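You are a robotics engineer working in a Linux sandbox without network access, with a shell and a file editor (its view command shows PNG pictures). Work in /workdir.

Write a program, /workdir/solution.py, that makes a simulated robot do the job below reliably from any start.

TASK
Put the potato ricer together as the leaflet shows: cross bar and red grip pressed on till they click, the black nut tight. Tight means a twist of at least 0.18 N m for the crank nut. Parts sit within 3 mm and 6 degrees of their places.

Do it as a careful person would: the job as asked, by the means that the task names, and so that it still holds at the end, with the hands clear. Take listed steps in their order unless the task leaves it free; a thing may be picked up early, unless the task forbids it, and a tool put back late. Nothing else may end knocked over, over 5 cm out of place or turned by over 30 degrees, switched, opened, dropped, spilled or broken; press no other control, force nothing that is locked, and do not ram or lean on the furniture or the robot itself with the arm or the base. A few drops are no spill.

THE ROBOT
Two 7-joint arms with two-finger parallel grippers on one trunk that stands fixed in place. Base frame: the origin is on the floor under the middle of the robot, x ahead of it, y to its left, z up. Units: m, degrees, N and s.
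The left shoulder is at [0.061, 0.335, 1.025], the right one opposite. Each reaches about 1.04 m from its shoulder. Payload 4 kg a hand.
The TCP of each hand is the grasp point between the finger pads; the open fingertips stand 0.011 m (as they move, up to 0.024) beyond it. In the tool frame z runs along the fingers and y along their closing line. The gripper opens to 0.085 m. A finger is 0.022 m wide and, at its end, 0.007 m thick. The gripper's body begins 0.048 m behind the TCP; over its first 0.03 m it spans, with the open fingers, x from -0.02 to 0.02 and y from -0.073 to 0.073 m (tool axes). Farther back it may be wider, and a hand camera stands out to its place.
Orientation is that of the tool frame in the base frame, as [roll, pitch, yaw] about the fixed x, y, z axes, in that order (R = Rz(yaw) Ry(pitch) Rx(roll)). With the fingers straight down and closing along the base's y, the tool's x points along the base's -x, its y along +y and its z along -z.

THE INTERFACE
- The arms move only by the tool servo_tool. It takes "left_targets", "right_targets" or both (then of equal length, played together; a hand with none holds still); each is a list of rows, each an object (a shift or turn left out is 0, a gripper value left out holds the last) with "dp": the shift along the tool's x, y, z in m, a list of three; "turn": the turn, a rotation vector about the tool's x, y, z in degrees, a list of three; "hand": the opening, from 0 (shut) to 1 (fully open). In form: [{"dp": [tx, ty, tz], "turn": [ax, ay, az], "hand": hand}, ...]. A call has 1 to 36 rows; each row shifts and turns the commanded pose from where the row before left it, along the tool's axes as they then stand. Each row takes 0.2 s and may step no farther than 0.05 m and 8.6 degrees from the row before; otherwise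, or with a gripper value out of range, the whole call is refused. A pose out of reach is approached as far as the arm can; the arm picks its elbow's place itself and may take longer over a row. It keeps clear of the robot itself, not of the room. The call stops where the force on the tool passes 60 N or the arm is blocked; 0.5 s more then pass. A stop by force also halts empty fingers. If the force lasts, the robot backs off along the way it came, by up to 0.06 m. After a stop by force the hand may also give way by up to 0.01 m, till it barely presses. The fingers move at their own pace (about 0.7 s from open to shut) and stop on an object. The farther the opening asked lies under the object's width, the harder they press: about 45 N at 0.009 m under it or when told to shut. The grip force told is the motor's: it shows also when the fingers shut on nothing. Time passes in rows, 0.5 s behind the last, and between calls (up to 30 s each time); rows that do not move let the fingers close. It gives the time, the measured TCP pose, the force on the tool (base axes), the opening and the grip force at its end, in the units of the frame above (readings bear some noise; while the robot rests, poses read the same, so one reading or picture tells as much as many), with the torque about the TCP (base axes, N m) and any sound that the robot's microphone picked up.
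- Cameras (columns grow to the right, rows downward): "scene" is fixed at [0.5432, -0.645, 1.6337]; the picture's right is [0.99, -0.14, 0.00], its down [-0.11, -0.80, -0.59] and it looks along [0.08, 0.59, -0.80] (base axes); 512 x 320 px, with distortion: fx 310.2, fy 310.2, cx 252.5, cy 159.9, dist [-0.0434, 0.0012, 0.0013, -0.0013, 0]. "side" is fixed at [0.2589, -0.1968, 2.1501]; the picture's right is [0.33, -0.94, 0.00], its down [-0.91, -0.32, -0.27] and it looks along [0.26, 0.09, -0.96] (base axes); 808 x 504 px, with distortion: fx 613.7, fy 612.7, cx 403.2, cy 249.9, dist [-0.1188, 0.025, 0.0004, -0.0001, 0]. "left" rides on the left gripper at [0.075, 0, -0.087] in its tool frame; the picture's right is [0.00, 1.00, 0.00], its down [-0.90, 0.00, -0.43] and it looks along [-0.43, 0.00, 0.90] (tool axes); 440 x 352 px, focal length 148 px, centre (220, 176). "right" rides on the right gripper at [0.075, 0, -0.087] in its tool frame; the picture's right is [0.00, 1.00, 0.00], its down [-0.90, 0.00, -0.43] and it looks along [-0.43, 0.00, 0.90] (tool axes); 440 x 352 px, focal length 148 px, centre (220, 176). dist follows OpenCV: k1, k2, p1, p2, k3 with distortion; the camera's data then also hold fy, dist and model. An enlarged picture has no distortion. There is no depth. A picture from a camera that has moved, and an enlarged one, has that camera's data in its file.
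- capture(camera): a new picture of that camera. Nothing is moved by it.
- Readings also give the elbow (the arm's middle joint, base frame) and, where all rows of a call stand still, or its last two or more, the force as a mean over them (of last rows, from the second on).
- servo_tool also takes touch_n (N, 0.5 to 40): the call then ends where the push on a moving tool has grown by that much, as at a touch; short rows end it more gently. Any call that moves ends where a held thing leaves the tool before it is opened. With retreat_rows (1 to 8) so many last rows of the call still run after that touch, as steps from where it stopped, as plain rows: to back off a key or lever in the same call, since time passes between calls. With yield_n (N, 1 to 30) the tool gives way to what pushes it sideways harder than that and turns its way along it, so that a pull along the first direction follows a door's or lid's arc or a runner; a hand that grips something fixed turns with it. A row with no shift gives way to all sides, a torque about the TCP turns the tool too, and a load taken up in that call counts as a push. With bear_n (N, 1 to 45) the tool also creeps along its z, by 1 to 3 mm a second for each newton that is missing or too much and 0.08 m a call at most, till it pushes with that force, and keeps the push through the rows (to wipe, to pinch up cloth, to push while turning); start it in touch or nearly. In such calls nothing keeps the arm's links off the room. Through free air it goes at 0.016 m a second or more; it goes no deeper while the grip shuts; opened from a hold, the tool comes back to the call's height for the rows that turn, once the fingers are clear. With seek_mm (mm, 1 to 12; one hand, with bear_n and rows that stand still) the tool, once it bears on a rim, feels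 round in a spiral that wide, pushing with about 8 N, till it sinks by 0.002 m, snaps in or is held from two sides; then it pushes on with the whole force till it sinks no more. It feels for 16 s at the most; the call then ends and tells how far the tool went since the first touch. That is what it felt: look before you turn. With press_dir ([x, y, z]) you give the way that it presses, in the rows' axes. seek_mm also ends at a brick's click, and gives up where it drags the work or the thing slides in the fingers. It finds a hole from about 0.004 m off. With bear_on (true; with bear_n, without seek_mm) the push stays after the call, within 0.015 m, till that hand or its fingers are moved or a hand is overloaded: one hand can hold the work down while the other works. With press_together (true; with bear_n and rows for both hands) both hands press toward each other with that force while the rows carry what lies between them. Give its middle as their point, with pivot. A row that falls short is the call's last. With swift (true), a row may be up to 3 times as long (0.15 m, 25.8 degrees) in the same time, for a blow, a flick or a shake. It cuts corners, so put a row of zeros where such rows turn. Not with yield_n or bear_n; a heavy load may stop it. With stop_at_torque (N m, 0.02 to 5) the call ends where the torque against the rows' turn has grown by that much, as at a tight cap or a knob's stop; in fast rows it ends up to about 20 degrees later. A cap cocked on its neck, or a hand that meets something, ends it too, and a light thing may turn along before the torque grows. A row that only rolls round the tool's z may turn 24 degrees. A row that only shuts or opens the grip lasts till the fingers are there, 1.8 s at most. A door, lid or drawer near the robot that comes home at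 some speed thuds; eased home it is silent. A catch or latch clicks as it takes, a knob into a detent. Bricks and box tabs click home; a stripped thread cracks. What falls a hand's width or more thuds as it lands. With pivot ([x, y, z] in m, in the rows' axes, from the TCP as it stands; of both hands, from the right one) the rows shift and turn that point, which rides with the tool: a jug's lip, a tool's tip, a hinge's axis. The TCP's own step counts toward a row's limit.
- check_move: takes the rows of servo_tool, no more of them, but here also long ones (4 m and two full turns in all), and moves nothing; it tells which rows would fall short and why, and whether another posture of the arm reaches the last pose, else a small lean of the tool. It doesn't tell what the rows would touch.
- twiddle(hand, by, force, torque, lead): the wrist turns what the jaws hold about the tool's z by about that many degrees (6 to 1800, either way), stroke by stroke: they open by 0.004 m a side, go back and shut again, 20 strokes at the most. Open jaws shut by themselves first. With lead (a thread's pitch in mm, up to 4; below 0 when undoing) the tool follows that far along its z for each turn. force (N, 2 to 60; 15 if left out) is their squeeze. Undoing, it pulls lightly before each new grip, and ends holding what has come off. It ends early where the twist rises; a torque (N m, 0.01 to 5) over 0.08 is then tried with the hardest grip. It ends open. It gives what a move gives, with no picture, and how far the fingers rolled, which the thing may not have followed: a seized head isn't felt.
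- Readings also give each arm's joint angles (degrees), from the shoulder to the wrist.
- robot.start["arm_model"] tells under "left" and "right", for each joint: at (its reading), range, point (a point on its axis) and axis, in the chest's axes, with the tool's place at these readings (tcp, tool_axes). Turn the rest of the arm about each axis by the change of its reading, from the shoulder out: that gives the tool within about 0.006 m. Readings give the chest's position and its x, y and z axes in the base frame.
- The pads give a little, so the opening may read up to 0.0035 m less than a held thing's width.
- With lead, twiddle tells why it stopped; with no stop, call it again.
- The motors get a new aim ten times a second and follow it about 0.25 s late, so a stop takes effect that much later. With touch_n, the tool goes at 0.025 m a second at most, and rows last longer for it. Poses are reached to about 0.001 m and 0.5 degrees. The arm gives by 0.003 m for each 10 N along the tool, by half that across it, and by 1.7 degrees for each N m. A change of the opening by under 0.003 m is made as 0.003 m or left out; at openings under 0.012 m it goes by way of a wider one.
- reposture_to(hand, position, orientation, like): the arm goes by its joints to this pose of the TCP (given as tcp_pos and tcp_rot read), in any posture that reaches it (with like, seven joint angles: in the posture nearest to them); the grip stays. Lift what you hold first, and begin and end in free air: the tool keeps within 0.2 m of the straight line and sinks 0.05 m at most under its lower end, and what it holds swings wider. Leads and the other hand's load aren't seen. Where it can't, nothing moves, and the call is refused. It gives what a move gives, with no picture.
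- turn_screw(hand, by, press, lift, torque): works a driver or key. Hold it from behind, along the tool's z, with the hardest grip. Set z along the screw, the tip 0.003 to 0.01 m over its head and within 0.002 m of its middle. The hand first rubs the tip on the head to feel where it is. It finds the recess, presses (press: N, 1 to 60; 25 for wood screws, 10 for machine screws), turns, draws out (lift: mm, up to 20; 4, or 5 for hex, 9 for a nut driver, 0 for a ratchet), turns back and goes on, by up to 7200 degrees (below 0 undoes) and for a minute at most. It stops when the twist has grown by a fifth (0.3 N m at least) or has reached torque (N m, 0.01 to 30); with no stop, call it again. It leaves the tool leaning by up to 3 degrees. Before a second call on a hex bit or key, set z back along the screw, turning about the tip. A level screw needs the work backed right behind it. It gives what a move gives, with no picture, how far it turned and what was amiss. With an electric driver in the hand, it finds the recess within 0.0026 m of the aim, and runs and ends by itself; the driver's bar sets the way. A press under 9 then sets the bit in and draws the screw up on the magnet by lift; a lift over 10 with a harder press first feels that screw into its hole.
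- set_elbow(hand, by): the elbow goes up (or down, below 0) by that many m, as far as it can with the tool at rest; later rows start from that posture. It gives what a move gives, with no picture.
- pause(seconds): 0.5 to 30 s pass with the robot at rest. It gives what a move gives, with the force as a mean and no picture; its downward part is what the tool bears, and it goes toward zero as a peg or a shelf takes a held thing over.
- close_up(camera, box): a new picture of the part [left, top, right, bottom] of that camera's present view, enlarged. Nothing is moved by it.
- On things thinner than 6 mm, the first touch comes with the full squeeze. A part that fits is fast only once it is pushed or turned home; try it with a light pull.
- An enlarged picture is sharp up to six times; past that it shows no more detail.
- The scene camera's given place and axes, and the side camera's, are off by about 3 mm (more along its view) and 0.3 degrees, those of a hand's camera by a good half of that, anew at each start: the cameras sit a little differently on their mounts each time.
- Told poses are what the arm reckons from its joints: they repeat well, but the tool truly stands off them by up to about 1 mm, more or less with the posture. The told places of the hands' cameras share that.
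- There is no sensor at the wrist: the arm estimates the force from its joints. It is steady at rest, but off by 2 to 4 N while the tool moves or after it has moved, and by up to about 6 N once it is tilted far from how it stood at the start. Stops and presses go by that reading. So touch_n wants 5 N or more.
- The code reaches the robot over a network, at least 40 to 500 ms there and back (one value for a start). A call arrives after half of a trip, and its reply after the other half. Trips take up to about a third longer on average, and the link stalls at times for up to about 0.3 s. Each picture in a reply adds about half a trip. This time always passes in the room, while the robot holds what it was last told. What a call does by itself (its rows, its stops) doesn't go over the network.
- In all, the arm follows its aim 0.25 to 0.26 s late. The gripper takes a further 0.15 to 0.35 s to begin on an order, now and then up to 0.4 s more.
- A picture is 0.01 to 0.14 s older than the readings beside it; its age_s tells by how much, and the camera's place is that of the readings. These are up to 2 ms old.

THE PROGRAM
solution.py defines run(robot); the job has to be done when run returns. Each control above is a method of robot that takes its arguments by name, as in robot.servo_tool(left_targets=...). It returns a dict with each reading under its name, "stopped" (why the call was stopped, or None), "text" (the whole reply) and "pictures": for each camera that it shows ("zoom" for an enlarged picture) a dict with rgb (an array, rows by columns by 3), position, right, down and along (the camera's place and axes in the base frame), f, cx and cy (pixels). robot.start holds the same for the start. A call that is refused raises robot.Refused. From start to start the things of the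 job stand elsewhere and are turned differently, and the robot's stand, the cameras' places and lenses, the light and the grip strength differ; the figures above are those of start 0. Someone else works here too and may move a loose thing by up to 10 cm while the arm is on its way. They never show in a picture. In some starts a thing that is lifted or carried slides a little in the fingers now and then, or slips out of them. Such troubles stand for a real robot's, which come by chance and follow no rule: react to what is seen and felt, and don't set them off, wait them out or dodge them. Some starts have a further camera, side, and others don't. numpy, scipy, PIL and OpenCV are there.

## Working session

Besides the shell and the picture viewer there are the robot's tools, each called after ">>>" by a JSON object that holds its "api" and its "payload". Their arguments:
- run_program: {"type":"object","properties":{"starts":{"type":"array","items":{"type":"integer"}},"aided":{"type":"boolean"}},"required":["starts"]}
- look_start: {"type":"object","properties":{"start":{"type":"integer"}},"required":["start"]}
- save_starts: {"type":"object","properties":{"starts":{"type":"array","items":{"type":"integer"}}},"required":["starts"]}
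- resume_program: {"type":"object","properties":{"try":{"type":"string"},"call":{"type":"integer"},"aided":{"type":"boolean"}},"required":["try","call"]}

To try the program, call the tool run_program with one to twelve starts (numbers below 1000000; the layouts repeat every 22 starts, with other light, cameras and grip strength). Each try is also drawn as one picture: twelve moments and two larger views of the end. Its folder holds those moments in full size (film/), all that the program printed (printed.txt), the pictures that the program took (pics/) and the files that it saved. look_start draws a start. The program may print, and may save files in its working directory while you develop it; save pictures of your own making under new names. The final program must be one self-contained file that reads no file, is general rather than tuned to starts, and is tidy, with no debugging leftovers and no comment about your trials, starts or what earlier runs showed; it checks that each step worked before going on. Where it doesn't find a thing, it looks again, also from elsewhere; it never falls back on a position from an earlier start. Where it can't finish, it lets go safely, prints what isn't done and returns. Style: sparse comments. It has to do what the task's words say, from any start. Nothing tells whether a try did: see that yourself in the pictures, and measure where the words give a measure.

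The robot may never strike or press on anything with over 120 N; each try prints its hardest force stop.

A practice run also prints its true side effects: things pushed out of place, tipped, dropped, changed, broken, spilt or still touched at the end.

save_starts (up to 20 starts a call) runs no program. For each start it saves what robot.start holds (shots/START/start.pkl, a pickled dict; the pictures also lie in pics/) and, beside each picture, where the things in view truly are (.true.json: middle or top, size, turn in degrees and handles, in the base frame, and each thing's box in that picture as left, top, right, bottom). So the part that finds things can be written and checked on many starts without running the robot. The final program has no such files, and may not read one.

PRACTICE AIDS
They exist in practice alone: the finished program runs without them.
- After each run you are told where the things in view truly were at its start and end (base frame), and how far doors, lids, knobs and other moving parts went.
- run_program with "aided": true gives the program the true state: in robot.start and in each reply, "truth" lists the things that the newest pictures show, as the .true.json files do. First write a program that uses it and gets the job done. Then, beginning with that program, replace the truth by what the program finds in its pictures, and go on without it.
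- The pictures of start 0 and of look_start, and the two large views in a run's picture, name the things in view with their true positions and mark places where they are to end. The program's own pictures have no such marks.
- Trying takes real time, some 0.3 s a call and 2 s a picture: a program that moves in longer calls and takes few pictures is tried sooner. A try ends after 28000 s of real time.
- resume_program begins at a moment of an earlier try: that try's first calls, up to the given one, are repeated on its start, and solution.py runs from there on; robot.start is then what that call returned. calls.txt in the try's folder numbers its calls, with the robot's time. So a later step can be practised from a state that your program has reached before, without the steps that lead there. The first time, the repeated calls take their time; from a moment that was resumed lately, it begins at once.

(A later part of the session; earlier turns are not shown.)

```bash
cd /workdir; sed -n 1,520p dev/src/60_job.py
```

```text
# ---------------------------------------------------------------- the job

LOOKOUTS = ((0.72, 0.36), (0.55, 0.10), (0.58, 0.56), (0.74, 0.14))
FEET = (30, 150, 270)
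TIGHT = 0.26
RUN_DOWN = 2000
DRAW_UP = 180
PRESS = 0.008


class Job:
    def __init__(self, robot):
        self.rig = Rig(robot)
        self.hands = self.rig.hands
        self.places, self.fitted, self.leaflet, self.table_room = {}, [], None, None
        self.barred, self.doubted, self.shown = [], [], None
        self.clicks_before = self.wound = self.free_until = 0

    # ------------------------------------------------------------ looking

    def things(self, *without):
        held = [hand.held[0] for hand in self.hands if hand.held]
        found = [(MODELS[name], T) for name, T in self.places.items() if name not in (*without, *held)]
        return found + ([self.leaflet] if self.leaflet else [])

    def rests(self, name):
        return RESTS[name] + AFTER_A_FALL.get(name, []) * (name in self.rig.fallen)

    def beside(self, hand):
        other = self.rig.other(hand)
        return [(hand_model(5 * round(other.gap * 200)), other.tool)] + other.blockers(other.tool)[1:]

    def wide_views(self, hand):
        width, height = hand.lens.size
        return [hand.picture([x * width, 0.057 * height, (x + 0.568) * width, 0.625 * height]) for x in (0.216, 0.216 * (1 + hand.side))]

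    def begin(self):
        for hand in self.hands:
            if not hand.can([hand.home]):
                hand.aim[3] += 360 * hand.side
            if hand.gap < 0.084:
                hand.jaws(FULL_GAP)
        waiting = self.hands
        for forward in (0.19, 0.12, 0.23):
            self.rig.move_both([shifted(hand.home, (forward, 0, 0)) for hand in self.hands])
            waiting = [hand for hand in waiting if not hand.calibrate()]
            if not waiting:
                break
        self.rig.move_both([hand.home for hand in self.hands])
        for hand in self.hands:
            hand.restore_posture()

    def park(self, hand, *needed):
        """Takes a hand to its rest, or aside if the other one needs to get to poses near that."""
        goal = hand.aside if any(hand.side * T[1, 3] > 0.14 for T in needed) else hand.home
        if hand.miss(goal)[0] > 0.01 or hand.miss(goal)[1] > 5:
            self.travel(hand, goal)
            if goal is hand.home and not hand.held:
                hand.restore_posture()

    def innermost_first(self):
        return sorted(self.hands, key=lambda hand: hand.side * hand.tool[1, 3])

    def survey(self, wanted):
        """Finds the bowl and the loose parts, from more and more places until the wanted one has shown."""
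        views = []
        for hand in self.innermost_first():
            self.park(hand)
        for hand in self.hands:
            views += self.wide_views(hand)
        for lookout, hand in [(None, None), *itertools.product(LOOKOUTS, self.hands)]:
            if hand:
                self.travel(hand, pose((lookout[0], lookout[1] * hand.side, 1.08), tool_axes(0, 22)))
                views += self.wide_views(hand)
            seen = wanted in self.interpret(views) and (wanted == 'bowl' or self.confirm(wanted))
            if hand:
                self.park(hand)
            if seen:
                return
        raise Trouble(f'the {NAMES[wanted]} is nowhere to be seen')

    def confirm(self, name):
        """Checks a find in an enlarged picture of the camera that sees it best."""
        points = apply(self.places[name], MODELS[name].skin[::20])

        def merit(hand):
            eye = apply(hand.tool, hand.mount)
            return (1.2 - hand.hidden(hand.tool, points, self.things(name)).mean()) / norm(points[0] - eye)

        fit = self.identify(max(self.hands, key=merit), name)
        if fit:
            self.places[name] = fit.T
        return bool(fit)

    def interpret(self, views):
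        survey = Survey(views)
        bowl = survey.bowl()
        if bowl is None:
            return []
        known = self.places.get('bowl', bowl)
        self.bowl_is_at(at_axis(bowl, known) if norm(bowl[:3, 3] - known[:3, 3]) < 0.005 else bowl)
        found = ['bowl', *self.fitted]
        for name in found:
            survey.strike(MODELS[name], self.places[name])
        self.leaflet, self.table_room = survey.leaflet() or self.leaflet, survey.inside
        if self.leaflet:
            survey.strike(*self.leaflet)
        for name in RESTS:
            if name not in found and all(not hand.held or hand.held[0] != name for hand in self.hands):
                T = survey.part(name, self.rests(name), [p for n, p in self.doubted if n == name])
                self.places.pop(name, None)
                if T is not None:
                    self.places[name] = T
                    survey.strike(MODELS[name], T)
                    found.append(name)
        return found

    def bowl_is_at(self, T):
        for name in self.fitted:
            self.places[name] = T @ inverse(self.places['bowl']) @ self.places[name]
        self.places['bowl'] = T

    def vantage(self, hand, tool, model, T, others, also=None):
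        """A pose level with tool from which the camera sees a thing well and nearly from above, and also some points."""
        obstacles, middle = self.obstacles(hand), apply(T, model.middle)
        ahead, over, options = unit(yaw_of(tool)), at(middle - apply(tool, hand.mount), 0), []
        shifts = [over + x * ahead + y * np.cross(UP, ahead) for x in (-0.05, -0.025, 0, 0.025, 0.05) for y in (0, -0.035, 0.035)]
        for shift in shifts + [0 * over, 0.5 * over]:
            there = shifted(tool, shift)
            eye = apply(there, hand.mount)
            points = apply(T, model.outline(T, eye, 0.02 if model.radius > 0.04 else 0.008)[0])
            hidden = hand.hidden(there, points, others).mean() + (0 if also is None else 0.3 * hand.hidden(there, also, []).mean())
            slant = norm((eye - middle)[:2]) / (eye - middle)[2]
            options.append((6 * hidden + 3 * slant ** 2 + 3 * norm(shift) + 0.3 * float(hand.strain(there)), there))
        for cost, there in sorted(options, key=lambda o: o[0]):
            if cost < np.inf and self.room(hand, obstacles, there) > 0.008:
                return there
        return tool

    def fit_loose(self, views, name, T, reach, turn):
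        turns = [(UP, turn)] if PARTS[name].period or name == 'nut' or lies(T) else []
        model = LYING[name] if name in LYING and lies(T) else MODELS[name]
        return Fit(views, model, T, level(reach), turns, self.things(name))

    def identify(self, hand, name):
        """The fit of a loose part near its known place, however it lies; None if it isn't there."""
        model, T = MODELS[name], self.places[name]
        middle = apply(T, model.middle)
        view = hand.look(middle, model.radius + 0.025)
        survey = Survey([view])
        for thing in self.things(name):
            survey.strike(*thing)
        guesses = [T] + [found[0][1] for found in survey.candidates(name, self.rests(name)) if found]
        guesses += [turned(G, apply(G, model.middle), UP, 180) for G in guesses if name == 'crank' or lies(G)]
        fits = [self.fit_loose([view], name, G, 0.008, 15) for G in guesses if name != 'spring' or G[:3, 2] @ T[:3, 2] > -0.1]
        wrong = self.wrong_way_up(hand, name, fits)
        rates = [fit.score + 0.5 * survey.match(name, fit.T)[0] - 0.03 * (fit is not fits[0]) - (fit in wrong) for fit in fits]
        fit = fits[int(np.argmax(rates))]
        if max(rates) > 0.47 and fit.score > 0.2:
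            return fit
        self.doubted.append((name, middle))
        return None

    def wrong_way_up(self, hand, name, fits):
        """The fits that turn up another side than the one that shows; the outline doesn't tell that."""
        over, standing = [fit for fit in fits if upside_down(fit.T)], [fit for fit in fits if not lies(fit.T)]
        if name == 'nut':
            return [fit for fit in over if not shows_hole(fit.views[0], fit.T)]
        if not (name in TOPS and over and standing):
            return []
        T = max(standing, key=lambda fit: fit.score).T
        top = Fit([hand.look(apply(T, TOPS[name].middle), 0.025)], TOPS[name], T, level(0.002), others=self.things(name))
        return over if top.score > 0.26 else standing

    def inspect(self, hand, name, focus):
        """The pose of a loose part from close by, most exact around the focus."""
        model, T, fit = MODELS[name], self.places[name], self.identify(hand, name)
        if not fit:
            raise Trouble(f'the {NAMES[name]} is not where it was')
        same = model.radius > 0.04 and apart(fit.T, T)[1] < 20
        focus = apply(fit.T @ inverse(T), focus) if same else apply(fit.T, model.middle)
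        return self.fit_loose(fit.views + [hand.look(focus, 0.03)], name, fit.T, 0.002, 3).T

    def track_bowl(self, hand):
        """Looks at the bowl and tells how far it has moved."""
        T = self.places['bowl']
        view = hand.look(apply(T, (0, 0, 0.1)), 0.11)
        others = [(MODELS[name], self.places[name]) for name in self.fitted] + self.beside(hand)
        handle_shows = view.shows(apply(T, HANDLE_LINE), others).mean() > 0.4
        fit = Fit([view], MODELS['bowl'], T, level(0.012), [(UP, 5)] * bool(handle_shows), others, pivot=T[:3, 3])
        found = fit.T
        if fit.score < 0.3:
            found = Survey([hand.picture([0, 0, *hand.lens.size])]).bowl()
            if found is None:
                raise Trouble('the bowl is not where it was')
        self.bowl_is_at(found)
        return norm(found[:3, 3] - T[:3, 3]), view

    def target(self, name):
        """The model and the name of what a part goes onto."""
        under = {'disc': 'bowl', 'paddle': 'disc', 'grip': 'crank'}.get(name, 'paddle')
        return {'bowl': RIM_MODEL, 'paddle': SHAFT_MODEL}.get(under, MODELS[under]), under

    def sight(self, hand, name, tool):
        """Takes the hand to where it sees the place of a part, and measures that place."""
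        model, under = self.target(name)
        for _ in range(3):
            others = [(MODELS[n], self.places[n]) for n in self.fitted if n != under]
            before = self.places['bowl']
            seen = PIN_MODEL if name == 'grip' else model
            self.travel(hand, self.vantage(hand, tool, seen, self.places[under], others))
            moved, view = self.track_bowl(hand)
            if moved < 0.015:
                break
            tool = shifted(tool, self.places['bowl'][:3, 3] - before[:3, 3])
        others = [(MODELS[n], self.places[n]) for n in self.fitted if n != under]
        if name == 'crank':
            self.places[under] = Fit([view], MODELS[under], self.places[under], level(0.002), [(UP, 90)], others).T
        if name == 'grip':
            self.find_crank(hand, view)
            T = self.places[under]
            fit = Fit([hand.look(apply(T, (CRANK_RADIUS, 0, 0.02)), 0.02), view], model, T, level(0.003), [(UP, 3)], others)
        elif name == 'paddle':
            T = at_axis(self.places[under], self.places['bowl'])
            fit = Fit([hand.look(apply(T, (0, 0, 0.015)), 0.02), view], model, T, level(0.004))
        elif name != 'disc':
            fit = self.shaft_from(hand, others)
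        else:
            return
        if fit.score < 0.12:
            raise Trouble(f'the {NAMES[under]} is not in its place')
        self.places[under] = fit.T

    def shaft_from(self, hand, others):
        """The fit of the shaft's tip, which is told from its shadow by the topmost part around it."""
        top, T = self.fitted[-1], at_axis(self.places['paddle'], self.places['bowl'])
        view = hand.look(apply(T, (0, 0, 0.1)), 0.02)
        start = at_axis(self.places[top], T)
        around = Fit([view], MODELS[top], start, level(0.005), [(UP, 3)] * bool(PARTS[top].period), pivot=start[:3, 3])
        return Fit([view], SHAFT_MODEL, at_axis(T, around.T), level(0.0015), [(UP, 3)], others)

    def crank_from(self, view):
        """The pose of the crank, which may have turned any way, and a score. Its tip tells it from the cross bar."""
        hub, others = self.places['crank'][:3, 3], [(MODELS['nut'], self.places['nut'])]
        tip, offset = (MODELS['grip'], pose((CRANK_RADIUS, 0, 0.004))) if 'grip' in self.fitted else (PIN_MODEL, np.eye(4))
        found = []
        for yaw in range(0, 360, 30):
            end = Fit([view], tip, upright(hub, yaw) @ offset, [(unit(yaw), 0.003), (UP, 0.003)], [(UP, 16)], others, hub, 0)
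            whole = Fit([view], MODELS['crank'], upright(hub, yaw_of(end.T)), level(0.002), [(UP, 2)], others, hub)
            found.append((end.score * min(1, end.seen / 0.6) * (whole.score + 0.1), end, whole))
        _, end, whole = max(found, key=lambda f: f[0])
        return whole.T, end.score

    def find_crank(self, hand, view):
        T, score = self.crank_from(view)
        if score < 0.3:
            self.travel(hand, self.vantage(hand, hand.aimed(), RIM_MODEL, self.places['bowl'], []))
            T, score = max((T, score), self.crank_from(self.track_bowl(hand)[1]), key=lambda found: found[1])
        if score < 0.22:
            raise Trouble('the end of the crank is not to be seen')
        self.crank_is_at(T)

    def held_pose(self, hand, G):
        """Where the held part shows in the tool frame, searched from G, and how much better that fits."""
        model, sag, T = MODELS[hand.held[0]], PARTS[hand.held[0]].sag, hand.tool @ G
        pads = apply(hand.tool, (0, 0, 0.015))
        view = hand.look((apply(T, model.middle) + pads) / 2, min(model.radius + 0.008, 0.06))
        in_bowl = norm((pads - self.places['bowl'][:3, 3])[:2]) < 0.08
        view.blockers[-1:] = self.things(*['bowl'] * bool(in_bowl))
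        x, y, z = hand.tool[:3, :3].T
        still = Fit([view], model, T, [(x, 0.0003), (y, 0.0003), (z, 0.0003)], [(y, 0.3)], pivot=pads)
        ahead, starts = np.cross(y, UP), [T]
        if sag:
            starts.append(Fit([view], model, shifted(T, -sag / 2 * UP), [(UP, 0.7 * sag), (ahead, 0.003)], [(UP, 8)], pivot=pads, stiffness=0).T)
        fits = [Fit([view], model, S, [(ahead, 0.003), (y, 0.0008), (UP, 0.008)], [(y, 12)], pivot=pads, stiffness=0.05) for S in starts]
        fit = max(fits, key=lambda f: f.score + 0.06 * (f is fits[0]))
        return (inverse(hand.tool) @ fit.T, fit.score - still.score) if fit.score > 0.2 and fit.seen > 0.25 else (G, 0)

    # ------------------------------------------------------------ moving

    def obstacles(self, hand):
        return Obstacles(self.things() + self.beside(hand))

    def room(self, hand, obstacles, tool, gap=0.0):
        room = obstacles.room(tool, max(gap, hand.gap))
        if hand.held:
            name, T = hand.held[0], tool @ hand.held[1]
            slid = (obstacles.part_room(name, shifted(T, -sag * UP)) for sag in np.arange(0, PARTS[name].sag + 0.001, 0.02))
            room = min(room, *slid, apply(T, MODELS[name].corners)[:, 2].min() - TABLE)
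        return room

    def travel(self, hand, goal, gap=None, within=0.002):
        """Goes to a pose by the lowest route that is clear, and above all loose parts if it is long."""
        obstacles, here = self.obstacles(hand), hand.aimed()
        ends = [self.room(hand, obstacles, T, gap or 0) for T in (here, goal)]
        tops = [apply(T, MODELS[n].corners)[:, 2].max() for n, T in self.places.items()
                if n not in ('bowl', *self.fitted) and not (hand.held and hand.held[0] == n)]
        hang = (here[2, 3] - apply(here @ hand.held[1], MODELS[hand.held[0]].corners)[:, 2].min()) if hand.held else 0
        far = norm((goal - here)[:2, 3]) > 0.13
        lowest = max(tops + [TABLE]) + max(hang, 0.028) + 0.012 if far else 0
        routes, detours = [[goal]] if min(here[2, 3], goal[2, 3]) >= lowest else [], []
        for height in np.arange(max(lowest, min(here[2, 3], goal[2, 3])), 1.2, 0.025):
            up, over = (hand.pulled_in(shifted(T, UP * max(height - T[2, 3], 0))) for T in (here, goal))
            a, b = hand.coordinates(up), hand.coordinates(over)
            routes.append([up, hand.pulled_in(pose((a + b)[:3] / 2, tool_axes(*(a + b)[3:] / 2))), over, goal])
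            detours.append([up, *[hand.pulled_in(pose(c[:3], tool_axes(c[3]))) for c in (a, (a + b) / 2, b)], over, goal])
        best = (np.inf, None)
        for cost, route in [(0.05 * k + extra, r) for extra, kind in ((0, routes), (20, detours)) for k, r in enumerate(kind)]:
            for point in hand.course(route, 0.015, 8)[1:]:
                T = pose(point[:3], tool_axes(*point[3:]))
                room = self.room(hand, obstacles, T, gap or 0)
                wish = min(0.02, *(spare - 0.002 + 0.15 * norm((T - end)[:2, 3]) for spare, end in zip(ends, (here, goal))))
                blocked = room < min(wish, 0.003) - 0.001 or norm(T[:3, 3] - WRIST * T[:3, 2] - hand.shoulder) > REACH + 0.008
                cost += np.inf if blocked else (max(wish - room, 0) / 0.008) ** 2
                if cost >= best[0]:
                    break
            else:
                best = (cost, route)
        if best[1] is None:
            raise Trouble(f'the {hand.name} hand has no free way')
        hand.move(*best[1], gap=gap, within=within)

    def let_go(self, hand, name, T):
        """Opens the fingers and lifts them clear of the part that now stands at T."""
        hand.held, self.places[name] = None, T
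        hand.jaws(hand.gap + 0.013)
        self.withdraw(hand, name)

    def withdraw(self, hand, name):
        tops = [apply(self.places[n], MODELS[n].corners)[:, 2].max() for n in (self.fitted if name in self.fitted else [name])]
        here, obstacles = hand.aimed(), self.obstacles(hand)
        height = max(max(tops) + 0.04 - here[2, 3], 0.01)
        ways = [UP * height, here[:3, 2] * height / here[2, 2]]
        way = max(ways, key=lambda w: min(obstacles.room_along(shifted(here, w / 3), hand.gap, w * 2 / 3), 0.004)
                  - float(hand.strain(shifted(here, w)) == np.inf))
        hand.move(shifted(here, way), within=0.005)

    # ------------------------------------------------------------ the steps

    def seat(self, name, yaw):
        """The pose of a part on the assembly, with a yaw as near to the given one as it may have."""
        under = self.places[self.target(name)[1]]
        if name in ('bar', 'crank'):
            yaw += wrap(yaw_of(self.places['bowl' if name == 'bar' else 'paddle']) - yaw, 180)
        return upright(at(apply(under, (CRANK_RADIUS * (name == 'grip'), 0, 0)), PARTS[name].seat), yaw)

    def seats(self, name):
        if name == 'paddle':
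            handy = bearing(self.places['bowl'][:3, 3] - self.hands[0].shoulder)
            return [(self.seat(name, handy + a), (wrap(a, 180) / 40) ** 2) for a in HEADINGS]
        if name in ('bar', 'crank'):
            first = yaw_of(self.seat(name, 0))
            return [(self.seat(name, first + a), 0) for a in (0, 180)]
        return [(self.seat(name, a), 0) for a in HEADINGS]

    def planner(self, name):
        return Planner(self.hands, name, self.things(name), self.seats(name), self.barred)

    def reach_for(self, name):
        """Plans a move, and looks at the part from close by until the plan suits what it sees."""
        for _ in range(12):
            T = self.places[name]
            move, final = self.planner(name).plan(T, self.table_room)
            hand, tool, gap = move.hand, move.grasp.tool, move.grasp.width + SPREAD
            above, end = shifted(tool, move.approach), move.goal @ inverse(T) @ tool
            self.park(self.rig.other(hand), hand.tool, tool, end)
            if not hand.can([above, tool, above, shifted(end, UP * (PARTS[name].entry + 0.01 - PARTS[name].seat if final else 0.03)), end]):
                if hand.flipped():
                    self.park(hand)
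                else:
                    self.barred.append((hand, tool))
                continue
            hand.gap, was = gap, hand.gap
            lookout = self.vantage(hand, above, MODELS[name], T, self.things(name))
            hand.gap = was
            self.travel(hand, lookout, gap)
            seen = self.places[name] = self.inspect(hand, name, tool[:3, 3])
            tool = seen @ inverse(T) @ tool
            distance, angle = apart(seen, T)
            if (distance < 0.015 and angle < 20 and hand.strain(tool) < np.inf
                    and Obstacles(self.things(name)).room_along(tool, gap, move.approach) > 0.002):
                return move._replace(grasp=move.grasp._replace(tool=tool)), final
        raise Trouble(f'no hand can get at the {NAMES[name]}')

    def grasp(self, hand, name, grasp, approach):
        (tool, width, _), T = grasp, self.places[name]
        self.barred.append((hand, tool))
        self.travel(hand, shifted(tool, approach), None if abs(hand.gap - width - SPREAD) < 0.003 else width + SPREAD, 0.001)
        blocked = hand.feel(-approach, 10) and hand.miss(tool)[0] > 0.004
        if not blocked:
            hand.move(tool, within=0.001)
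            hand.jaws(0)
        if blocked or not min(width, PARTS[name].width) - 0.0045 < hand.gap < width + 0.004:
            hand.jaws(width + SPREAD)
            hand.move(shifted(tool, approach))
            raise Trouble(f"the fingers {'touched something above' if blocked else 'missed'} the {NAMES[name]}")
        self.barred.pop()
        G = inverse(hand.tool) @ T
        G[1, 3] = (inverse(tool) @ T)[1, 3]
        hand.held = (name, G)
        self.shown = self.held_pose(hand, G)[0]

    def take(self, name, move):
        hand = move.hand
        self.grasp(hand, name, move.grasp, move.approach)
        if norm(move.slide):
            hand.move(shifted(hand.aimed(), 0.002 * UP))
            if hand.feel(move.slide, 9):
                raise Trouble(f'the {NAMES[name]} is caught')
        hand.move(shifted(hand.aimed(), 0.025 * UP), within=0.005)

    def hand_over(self, giver, goal):
        """Turns a part over: the other hand takes it from the opposite side and sets it down."""
        name, taker = giver.held[0], self.rig.other(giver)
        self.travel(giver, goal @ inverse(giver.held[1]))
        self.follow_slide(giver)
        T = giver.tool @ giver.held[1]
        tool = min(receptions(name, T), key=lambda tool: taker.strain(tool) + 9 * (not taker.can([tool])))
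        self.places[name], lying = T, self.places[name]
        try:
            self.grasp(taker, name, Grasp(tool, PARTS[name].width, False), -0.06 * tool[:3, 2])
        finally:
            self.places[name] = resting(name, STANDING) if taker.held else lying
        giver.held = None
        giver.jaws(giver.gap + SPREAD)
        giver.move(shifted(giver.aimed(), -0.06 * giver.tool[:3, 2]), within=0.005)
        self.park(giver, taker.tool)
        self.put_down(taker)

    def follow_slide(self, hand):
        """Takes account of how the held part has slid in the fingers."""
        name, G = hand.held
        shown, gain = self.held_pose(hand, self.shown)
        if gain > 0.06:
            hand.held, self.shown = (name, shown @ inverse(self.shown) @ G), shown

    def set_down(self, hand, goal):
        name = hand.held[0]
        self.travel(hand, shifted(goal @ inverse(hand.held[1]), 0.02 * UP))
        self.follow_slide(hand)
        hand.move(shifted(goal @ inverse(hand.held[1]), 0.008 * UP))
        hand.feel(-0.018 * UP, 6)
        self.let_go(hand, name, goal)

    def put_down(self, hand):
        """Sets the held part on a free spot, as it lay or upright."""
        (name, G), obstacles = hand.held, self.obstacles(hand)
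        T = hand.tool @ G
        spots = self.planner(name).spots(self.table_room, T[:3, 3])
        goals = [upright(spot, yaw) @ resting(name, R) for spot in spots for yaw in HEADINGS for R in (self.places[name][:3, :3], STANDING)]

        def cost(goal):
            tool = goal @ inverse(G)
            cramped = crowding(obstacles.room_along(tool, hand.gap + 0.013, 0.03 * UP))
            return hand.strain(tool) + 20 * (tool[2, 2] > -0.3) + 3 * min(cramped, 9) + apart(goal, T)[1] / 20 + 5 * apart(goal, T)[0]

        self.set_down(hand, min(goals, key=cost))

    def insert(self, hand, goal):
        name, part = hand.held[0], PARTS[hand.held[0]]
        rise = part.entry - part.seat

        def height():
            return (hand.tool @ hand.held[1])[2, 3] - part.seat

        for attempt in range(3):
            lift = max(rise + 0.012, 0.858 - part.seat)
            self.sight(hand, name, hand.pulled_in(shifted(goal @ inverse(hand.held[1]), (lift + part.sag) * UP)))
            goal = self.seat(name, yaw_of(goal))
            self.follow_slide(hand)
            tool = goal @ inverse(hand.held[1])
            hand.move(shifted(tool, lift * UP), shifted(tool, (rise + 0.004) * UP), within=0.0005)
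            free = hand.force
            hand.feel(-(rise + 0.009) * UP)
            for _ in range(4):
                before = height()
                if before < part.slack:
                    break
                hand.bear(10, seek_mm=3)
                hand.ease(free)
                if height() > part.slack:
                    hand.feel(-(height() + 0.005) * UP, 9)
                if height() > before - 0.0015:
                    break
            if height() < part.slack:
                self.follow_slide(hand)
            if height() < part.slack:
                drag = at((hand.tool - tool)[:3, 3], 0)
                self.bowl_is_at(shifted(self.places['bowl'], drag))
                return shifted(goal, drag), free
            hand.move(shifted(hand.aimed(), (lift - height()) * UP), within=0.004)
        raise Trouble(f'the {NAMES[name]} does not go on')

    def press_home(self, name):
        """Presses on the top of the bar's hub or of the grip with the fingertips until it clicks."""
        if self.rig.clicks > self.clicks_before:
            return
        gap, height = 0.015 if name == 'bar' else 0.0, MODELS[name].corners[:, 2].max()

        def on_top(heading, tilt):
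            return pinch(self.places[name][:3, 3], self.places[name][2, 3] + height, heading, tilt, gap, corner=0.009)

        _, hand, heading, tilt = min(((h.strain(shifted(on_top(a, t), 0.03 * UP)) + (t / 12) ** 2 + sum(h.miss(on_top(a, t)) * np.array([10, 0.02])), h, a, t)
                                      for h in self.hands for a in HEADINGS for t in TILTS), key=lambda o: o[0])
        self.park(self.rig.other(hand))
        if hand.miss(on_top(heading, tilt))[0] > 0.1:
            self.sight(hand, name, shifted(on_top(heading, tilt), 0.045 * UP))
            self.places[name] = self.seat(name, yaw_of(self.places[name]))
        tool = on_top(heading, tilt)
        self.travel(hand, shifted(tool, 0.033 * UP), gap)
        hand.move(shifted(tool, 0.006 * UP), within=0.0007)
        free = hand.force
        hand.feel(-0.012 * UP)
        for force in (22, 32, 40, 45):
            if self.rig.clicks == self.clicks_before:
                hand.bear(force, 6)
        if self.rig.clicks == self.clicks_before:
            hand.feel(-0.003 * UP, 9)
        with contextlib.suppress(Trouble):  # lifting off may be reported as the loss of a held thing
```

```bash
cd /workdir; sed -n 520,772p dev/src/60_job.py
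```

```text
        with contextlib.suppress(Trouble):  # lifting off may be reported as the loss of a held thing
            hand.ease(free)
        hand.move(shifted(tool, 0.033 * UP), within=0.004)
        if self.rig.clicks == self.clicks_before:
            raise Trouble(f'the {NAMES[name]} does not click')

    def put_on(self, name):
        for _ in range(5):
            move, final = self.reach_for(name)
            hand = move.hand
            self.take(name, move)
            if final:
                self.clicks_before = self.rig.clicks
                T, free = self.insert(hand, move.goal)
                hand.bear(18 if name in ('bar', 'grip') else 8)
                hand.ease(free)
                self.fitted.append(name)
                self.let_go(hand, name, T)
                return
            if move.goal[2, 3] > PASSING - 0.05:
                self.hand_over(hand, move.goal)
            else:
                self.set_down(hand, move.goal)
        raise Trouble(f'the {NAMES[name]} cannot be brought into a handy pose')

    # ------------------------------------------------------------ the nut

    def on_nut(self, heading, tilt):
        return pinch(self.places['nut'][:3, 3], TIGHT_NUT + 0.0025, heading, tilt, PARTS['nut'].width)

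    def post(self, direction):
        """The pose in which shut fingers stand in the way of the crank's pin."""
        return pinch(self.places['nut'][:3, 3] + 0.066 * unit(direction), PARTS['crank'].seat + 0.0105, direction + 180, 62, 0, corner=0.009)

    def sweep(self, hand, obstacles):
        """The tilt and the range of headings in which a hand turns the nut best, with a merit."""
        best = (-np.inf, 0, 0, 0)
        facing = bearing(self.places['nut'][:3, 3] - hand.shoulder)
        for tilt in (0, 7, 14, 21, 28, 35):
            run = []
            for heading in facing + np.arange(-130, 131, 10):
                tool = self.on_nut(heading, tilt)
                fine = hand.strain(shifted(tool, 0.01 * UP)) < 3 and obstacles.room(tool, 0.045) > 0.012
                run = run + [heading] if fine else []
                if run:
                    best = max(best, (min(run[-1] - run[0], 200) - tilt, tilt, run[0], run[-1]))
        return best

    def around_nut(self, *extra):
        axis = self.places['nut'][:2, 3]
        return Obstacles(self.things('crank') + list(extra), lambda p: (norm(p[:, :2] - axis) > 0.05) & (p[:, 2] > 0.85))

    def turning_pair(self, hands):
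        """The hand that turns the nut, and the direction in which the other one stops the crank."""
        options, around = [], Obstacles(self.things('crank'))
        for hand in hands:
            other = self.rig.other(hand)
            for offset in (-15, 0, 15, 30, 45, 60):
                direction = bearing(other.shoulder - self.places['nut'][:3, 3]) - offset * other.side
                tool, ahead = self.post(direction), (yaw_of(self.places['crank']) - direction) % 360
                if 25 < ahead < 335 and other.strain(tool) < 3 and around.room(tool, 0) > 0.008:
                    merit = self.sweep(hand, self.around_nut((hand_model(0), tool)))[0]
                    options.append((merit - 0.3 * abs(offset - 25) - 2 * max(70 - ahead, 0), hand, direction))
        merit, hand, direction = max(options, key=lambda o: o[0], default=(-np.inf, None, None))
        if merit == -np.inf:
            raise Trouble('the hands cannot both get at the crank')
        return hand, direction

    def over_nut(self, hand):
        """Measures the nut and the crank with a hand's own camera."""
        _, tilt, low, high = self.sweep(hand, self.around_nut(*self.beside(hand)))
        tool = hand.pulled_in(shifted(self.on_nut((low + high) / 2, tilt), 0.045 * UP))
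        end = apply(self.places['crank'], ring(12, 20, x=72) / 1000)
        hand.jaws(0.045)
        self.travel(hand, self.vantage(hand, tool, MODELS['nut'], self.places['nut'], [], end))
        _, view = self.track_bowl(hand)
        T = self.places['nut']
        fit = Fit([hand.look(apply(T, (0, 0, 0.015)), 0.025)], MODELS['nut'], T, level(0.004), [(UP, 15)], stiffness=0.005)
        if fit.score < 0.2:
            raise Trouble('the nut is not on its stud')
        self.places['nut'] = fit.T
        self.crank_is_at(upright(at(fit.T[:3, 3], PARTS['crank'].seat), yaw_of(self.places['crank'])))
        self.find_crank(hand, view)

    def crank_is_at(self, T):
        if 'grip' in self.fitted:
            self.places['grip'] = T @ inverse(self.places['crank']) @ self.places['grip']
        self.places['crank'] = T

    def down_to_nut(self, hand, heading, tilt):
        self.travel(hand, hand.pulled_in(shifted(self.on_nut(heading, tilt), 0.035 * UP)), 0.045)
        hand.move(shifted(self.on_nut(heading, tilt), 0.022 * UP), within=0.001)
        if hand.feel(-0.022 * UP, 10) and hand.miss(self.on_nut(heading, tilt))[0] > 0.004:
            raise Trouble('the fingers touched something above the nut')

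    def swing(self, hand, heading, tilt, pace=8.0, press=0.0):
        """Turns the hand about the nut by at most pace degrees a row, aiming lower than the nut by press."""
        count = int(np.ceil(abs(heading - hand.aim[3]) / pace))
        poses = [self.on_nut(h, tilt) for h in np.linspace(hand.aim[3], heading, count + 1)]
        poses = [shifted(T, press * (T[:3, 2] - UP) / 2) for T in poses]
        hand.follow(poses, turn=pace + 0.5, **({'swift': True} if pace > 8 else {}))

    def swing_limit(self, hand, heading, tilt):
        """How far toward a heading the arm can turn about the nut in its present posture."""
        ends = np.linspace(heading, hand.aim[3], 2 + int(abs(heading - hand.aim[3]) / 12))
        return next((end for end in ends if hand.can([self.on_nut(h, tilt) for h in np.linspace(hand.aim[3], end, 5)])), hand.aim[3])

    def grasp_nut(self, hand):
        hand.jaws(0)
        if not 0.024 < hand.gap < 0.033:
            hand.jaws(0.045)
            raise Trouble('the fingers missed the nut')

    def tighten(self):
        """One hand turns the nut while the other stops the crank; the push on that hand measures the twist."""
        hand, _ = self.turning_pair(self.hands)
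        stop = self.rig.other(hand)
        self.park(stop)
        self.over_nut(hand)
        _, direction = self.turning_pair([hand])
        post, back = self.post(direction), 0.05 * unit(direction) + 0.03 * UP
        _, tilt, low, high = self.sweep(hand, self.around_nut((hand_model(0), post)))
        self.down_to_nut(hand, (low + high) / 2, tilt)
        self.travel(stop, shifted(post, back), 0)
        stop.move(post, within=0.001)
        low, high = (self.swing_limit(hand, end, tilt) for end in (low, high))
        self.wound = self.free_until = self.wound - (yaw_of(self.places['crank']) - direction - 10) % 360
        self.crank_is_at(upright(self.places['crank'][:3, 3], direction + 10))
        if high - low < 30:
            raise Trouble(f'the {hand.name} hand has no room to turn the nut')
        limit, twists = max(self.wound, RUN_DOWN) + 900, [0]
        while (min(twists) < TIGHT or self.wound < self.free_until + DRAW_UP) and self.wound < limit:
            twists = self.stroke(hand, stop, tilt, low, high, unit(direction - 80), twists[-1])
        stop.move(shifted(post, back))
        self.withdraw(hand, 'nut')
        self.places['nut'][2, 3] = TIGHT_NUT
        self.park(stop)
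        if np.median(twists) < 0.2:
            raise Trouble('the nut does not get tight')

    def stroke(self, hand, stop, tilt, low, high, tangent, twist):
        """Turns the nut through the sweep, or until the twist is high, and gives the twists on the way.

        While the nut runs free, the hand presses on it: that brakes the paddle, so the crank gets clamped
        square on its drive. The nut may drag as it seats, so only a stroke that is hard from its start shows it tight.
        """
        self.swing(hand, high, tilt, 23)
        hand.move(self.on_nut(high, tilt), within=0.001)
        free, twists, press = stop.force, [], PRESS * (twist < 0.2)
        self.grasp_nut(hand)
        while hand.aim[3] > low + 5 and max(twists, default=0) < TIGHT + 0.07:
            step = min(max(RUN_DOWN - self.wound, 30) if twist < 0.12 else 20, hand.aim[3] - low)
            self.swing(hand, hand.aim[3] - step, tilt, 8 if step <= 30 else 16 if tilt else 23, press)
            self.wound, twist = self.wound + step, (stop.force - free) @ tangent * CRANK_RADIUS
            twists.append(twist)
            if twist < 0.12 and self.wound - step < max(self.free_until + 1, RUN_DOWN):
                self.free_until = self.wound
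        if press:
            self.swing(hand, hand.aim[3], tilt)
        hand.jaws(0.042)
        return twists

    def turn_crank(self, yaws, within):
        """Turns the crank by its tight nut to the nearest of the yaws."""
        hand = max(self.hands, key=lambda h: self.sweep(h, self.around_nut())[0] - 100 * norm((h.tool - self.places['nut'])[:3, 3]))
        self.park(self.rig.other(hand))
        for _ in range(6):
            self.over_nut(hand)
            angle = min((wrap(yaw - yaw_of(self.places['crank'])) for yaw in yaws), key=abs)
            if abs(angle) < within:
                return
            _, tilt, low, high = self.sweep(hand, self.around_nut(*self.beside(hand)))
            angle = np.clip(angle, low - high, high - low)
            self.down_to_nut(hand, (low + high - angle) / 2, tilt)
            angle = self.swing_limit(hand, hand.aim[3] + angle, tilt) - hand.aim[3]
            self.grasp_nut(hand)
            self.swing(hand, hand.aim[3] + angle, tilt)
            hand.jaws(0.042)
            self.crank_is_at(turned(self.places['crank'], self.places['crank'][:3, 3], UP, angle))
            self.withdraw(hand, 'nut')
        raise Trouble('the crank does not turn to its place')

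    def crank_over_foot(self):
        """Pressing on the crank's pin tips the bowl unless the pin is above a foot."""
        yaws = [yaw_of(self.places['bowl']) + foot for foot in FEET]
        self.turn_crank([yaw for yaw in yaws if abs(wrap(yaw - 180)) < 125], 12)

    # ------------------------------------------------------------ the whole

    def make_safe(self):
        """Puts down what is held and takes the hands out of the way."""
        for hand in self.innermost_first():
            hand.sync()
            if hand.held:
                self.follow_slide(hand)
                self.put_down(hand)
            elif hand.gap < 0.035 and hand.miss(hand.home)[0] > 0.01:
                hand.jaws(hand.gap + 0.013)
            self.park(hand)

    @staticmethod
    def lower_and_leave(hand):
        if hand.held:
            hand.feel((TABLE - hand.tool[2, 3]) * UP, 6)
            hand.held = None
        hand.jaws(hand.gap + 0.013)
        hand.move(hand.pulled_in(shifted(hand.aimed(), max(1.0 - hand.tool[2, 3], 0.01) * UP)), within=0.01)

    def steps(self):
        steps = []
        for name in PARTS:
            steps.append((f'put on the {NAMES[name]}', name, functools.partial(self.put_on, name)))
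            if name in ('bar', 'grip'):
                steps.append((f'press the {NAMES[name]} home', None, functools.partial(self.press_home, name)))
            if name == 'nut':
                steps += [('tighten the nut', None, self.tighten), ('turn the crank over a foot', None, self.crank_over_foot)]
        return steps + [('turn the crank away from the handle', 'bowl', lambda: self.turn_crank([yaw_of(self.places['bowl'])], 2))]

    def attempt(self, name, action):
        self.barred, trouble = [], None
        for attempt in range(10):
            try:
                if trouble:
                    print(f'Trying again: {trouble}.')
                    self.make_safe()
                if trouble or name or any(hand.flipped() for hand in self.hands):
                    self.survey(name or 'bowl')
                return action()
            except SETBACKS as error:
                trouble = error
        raise trouble

    def run(self):
        steps = self.steps()
        try:
            self.begin()
            while steps:
                self.attempt(*steps[0][1:])
                steps.pop(0)
            print('The potato ricer is put together.')
        except SETBACKS as trouble:
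            print(f"Gave up, since {trouble}. Not done: {', '.join(step[0] for step in steps)}.")
        try:
            self.make_safe()
        except SETBACKS as trouble:
            print(f'The hands are not back at rest: {trouble}.')
            for hand in self.hands:
                with contextlib.suppress(Trouble):
                    self.lower_and_leave(hand)


def run(robot):
    Job(robot).run()
```

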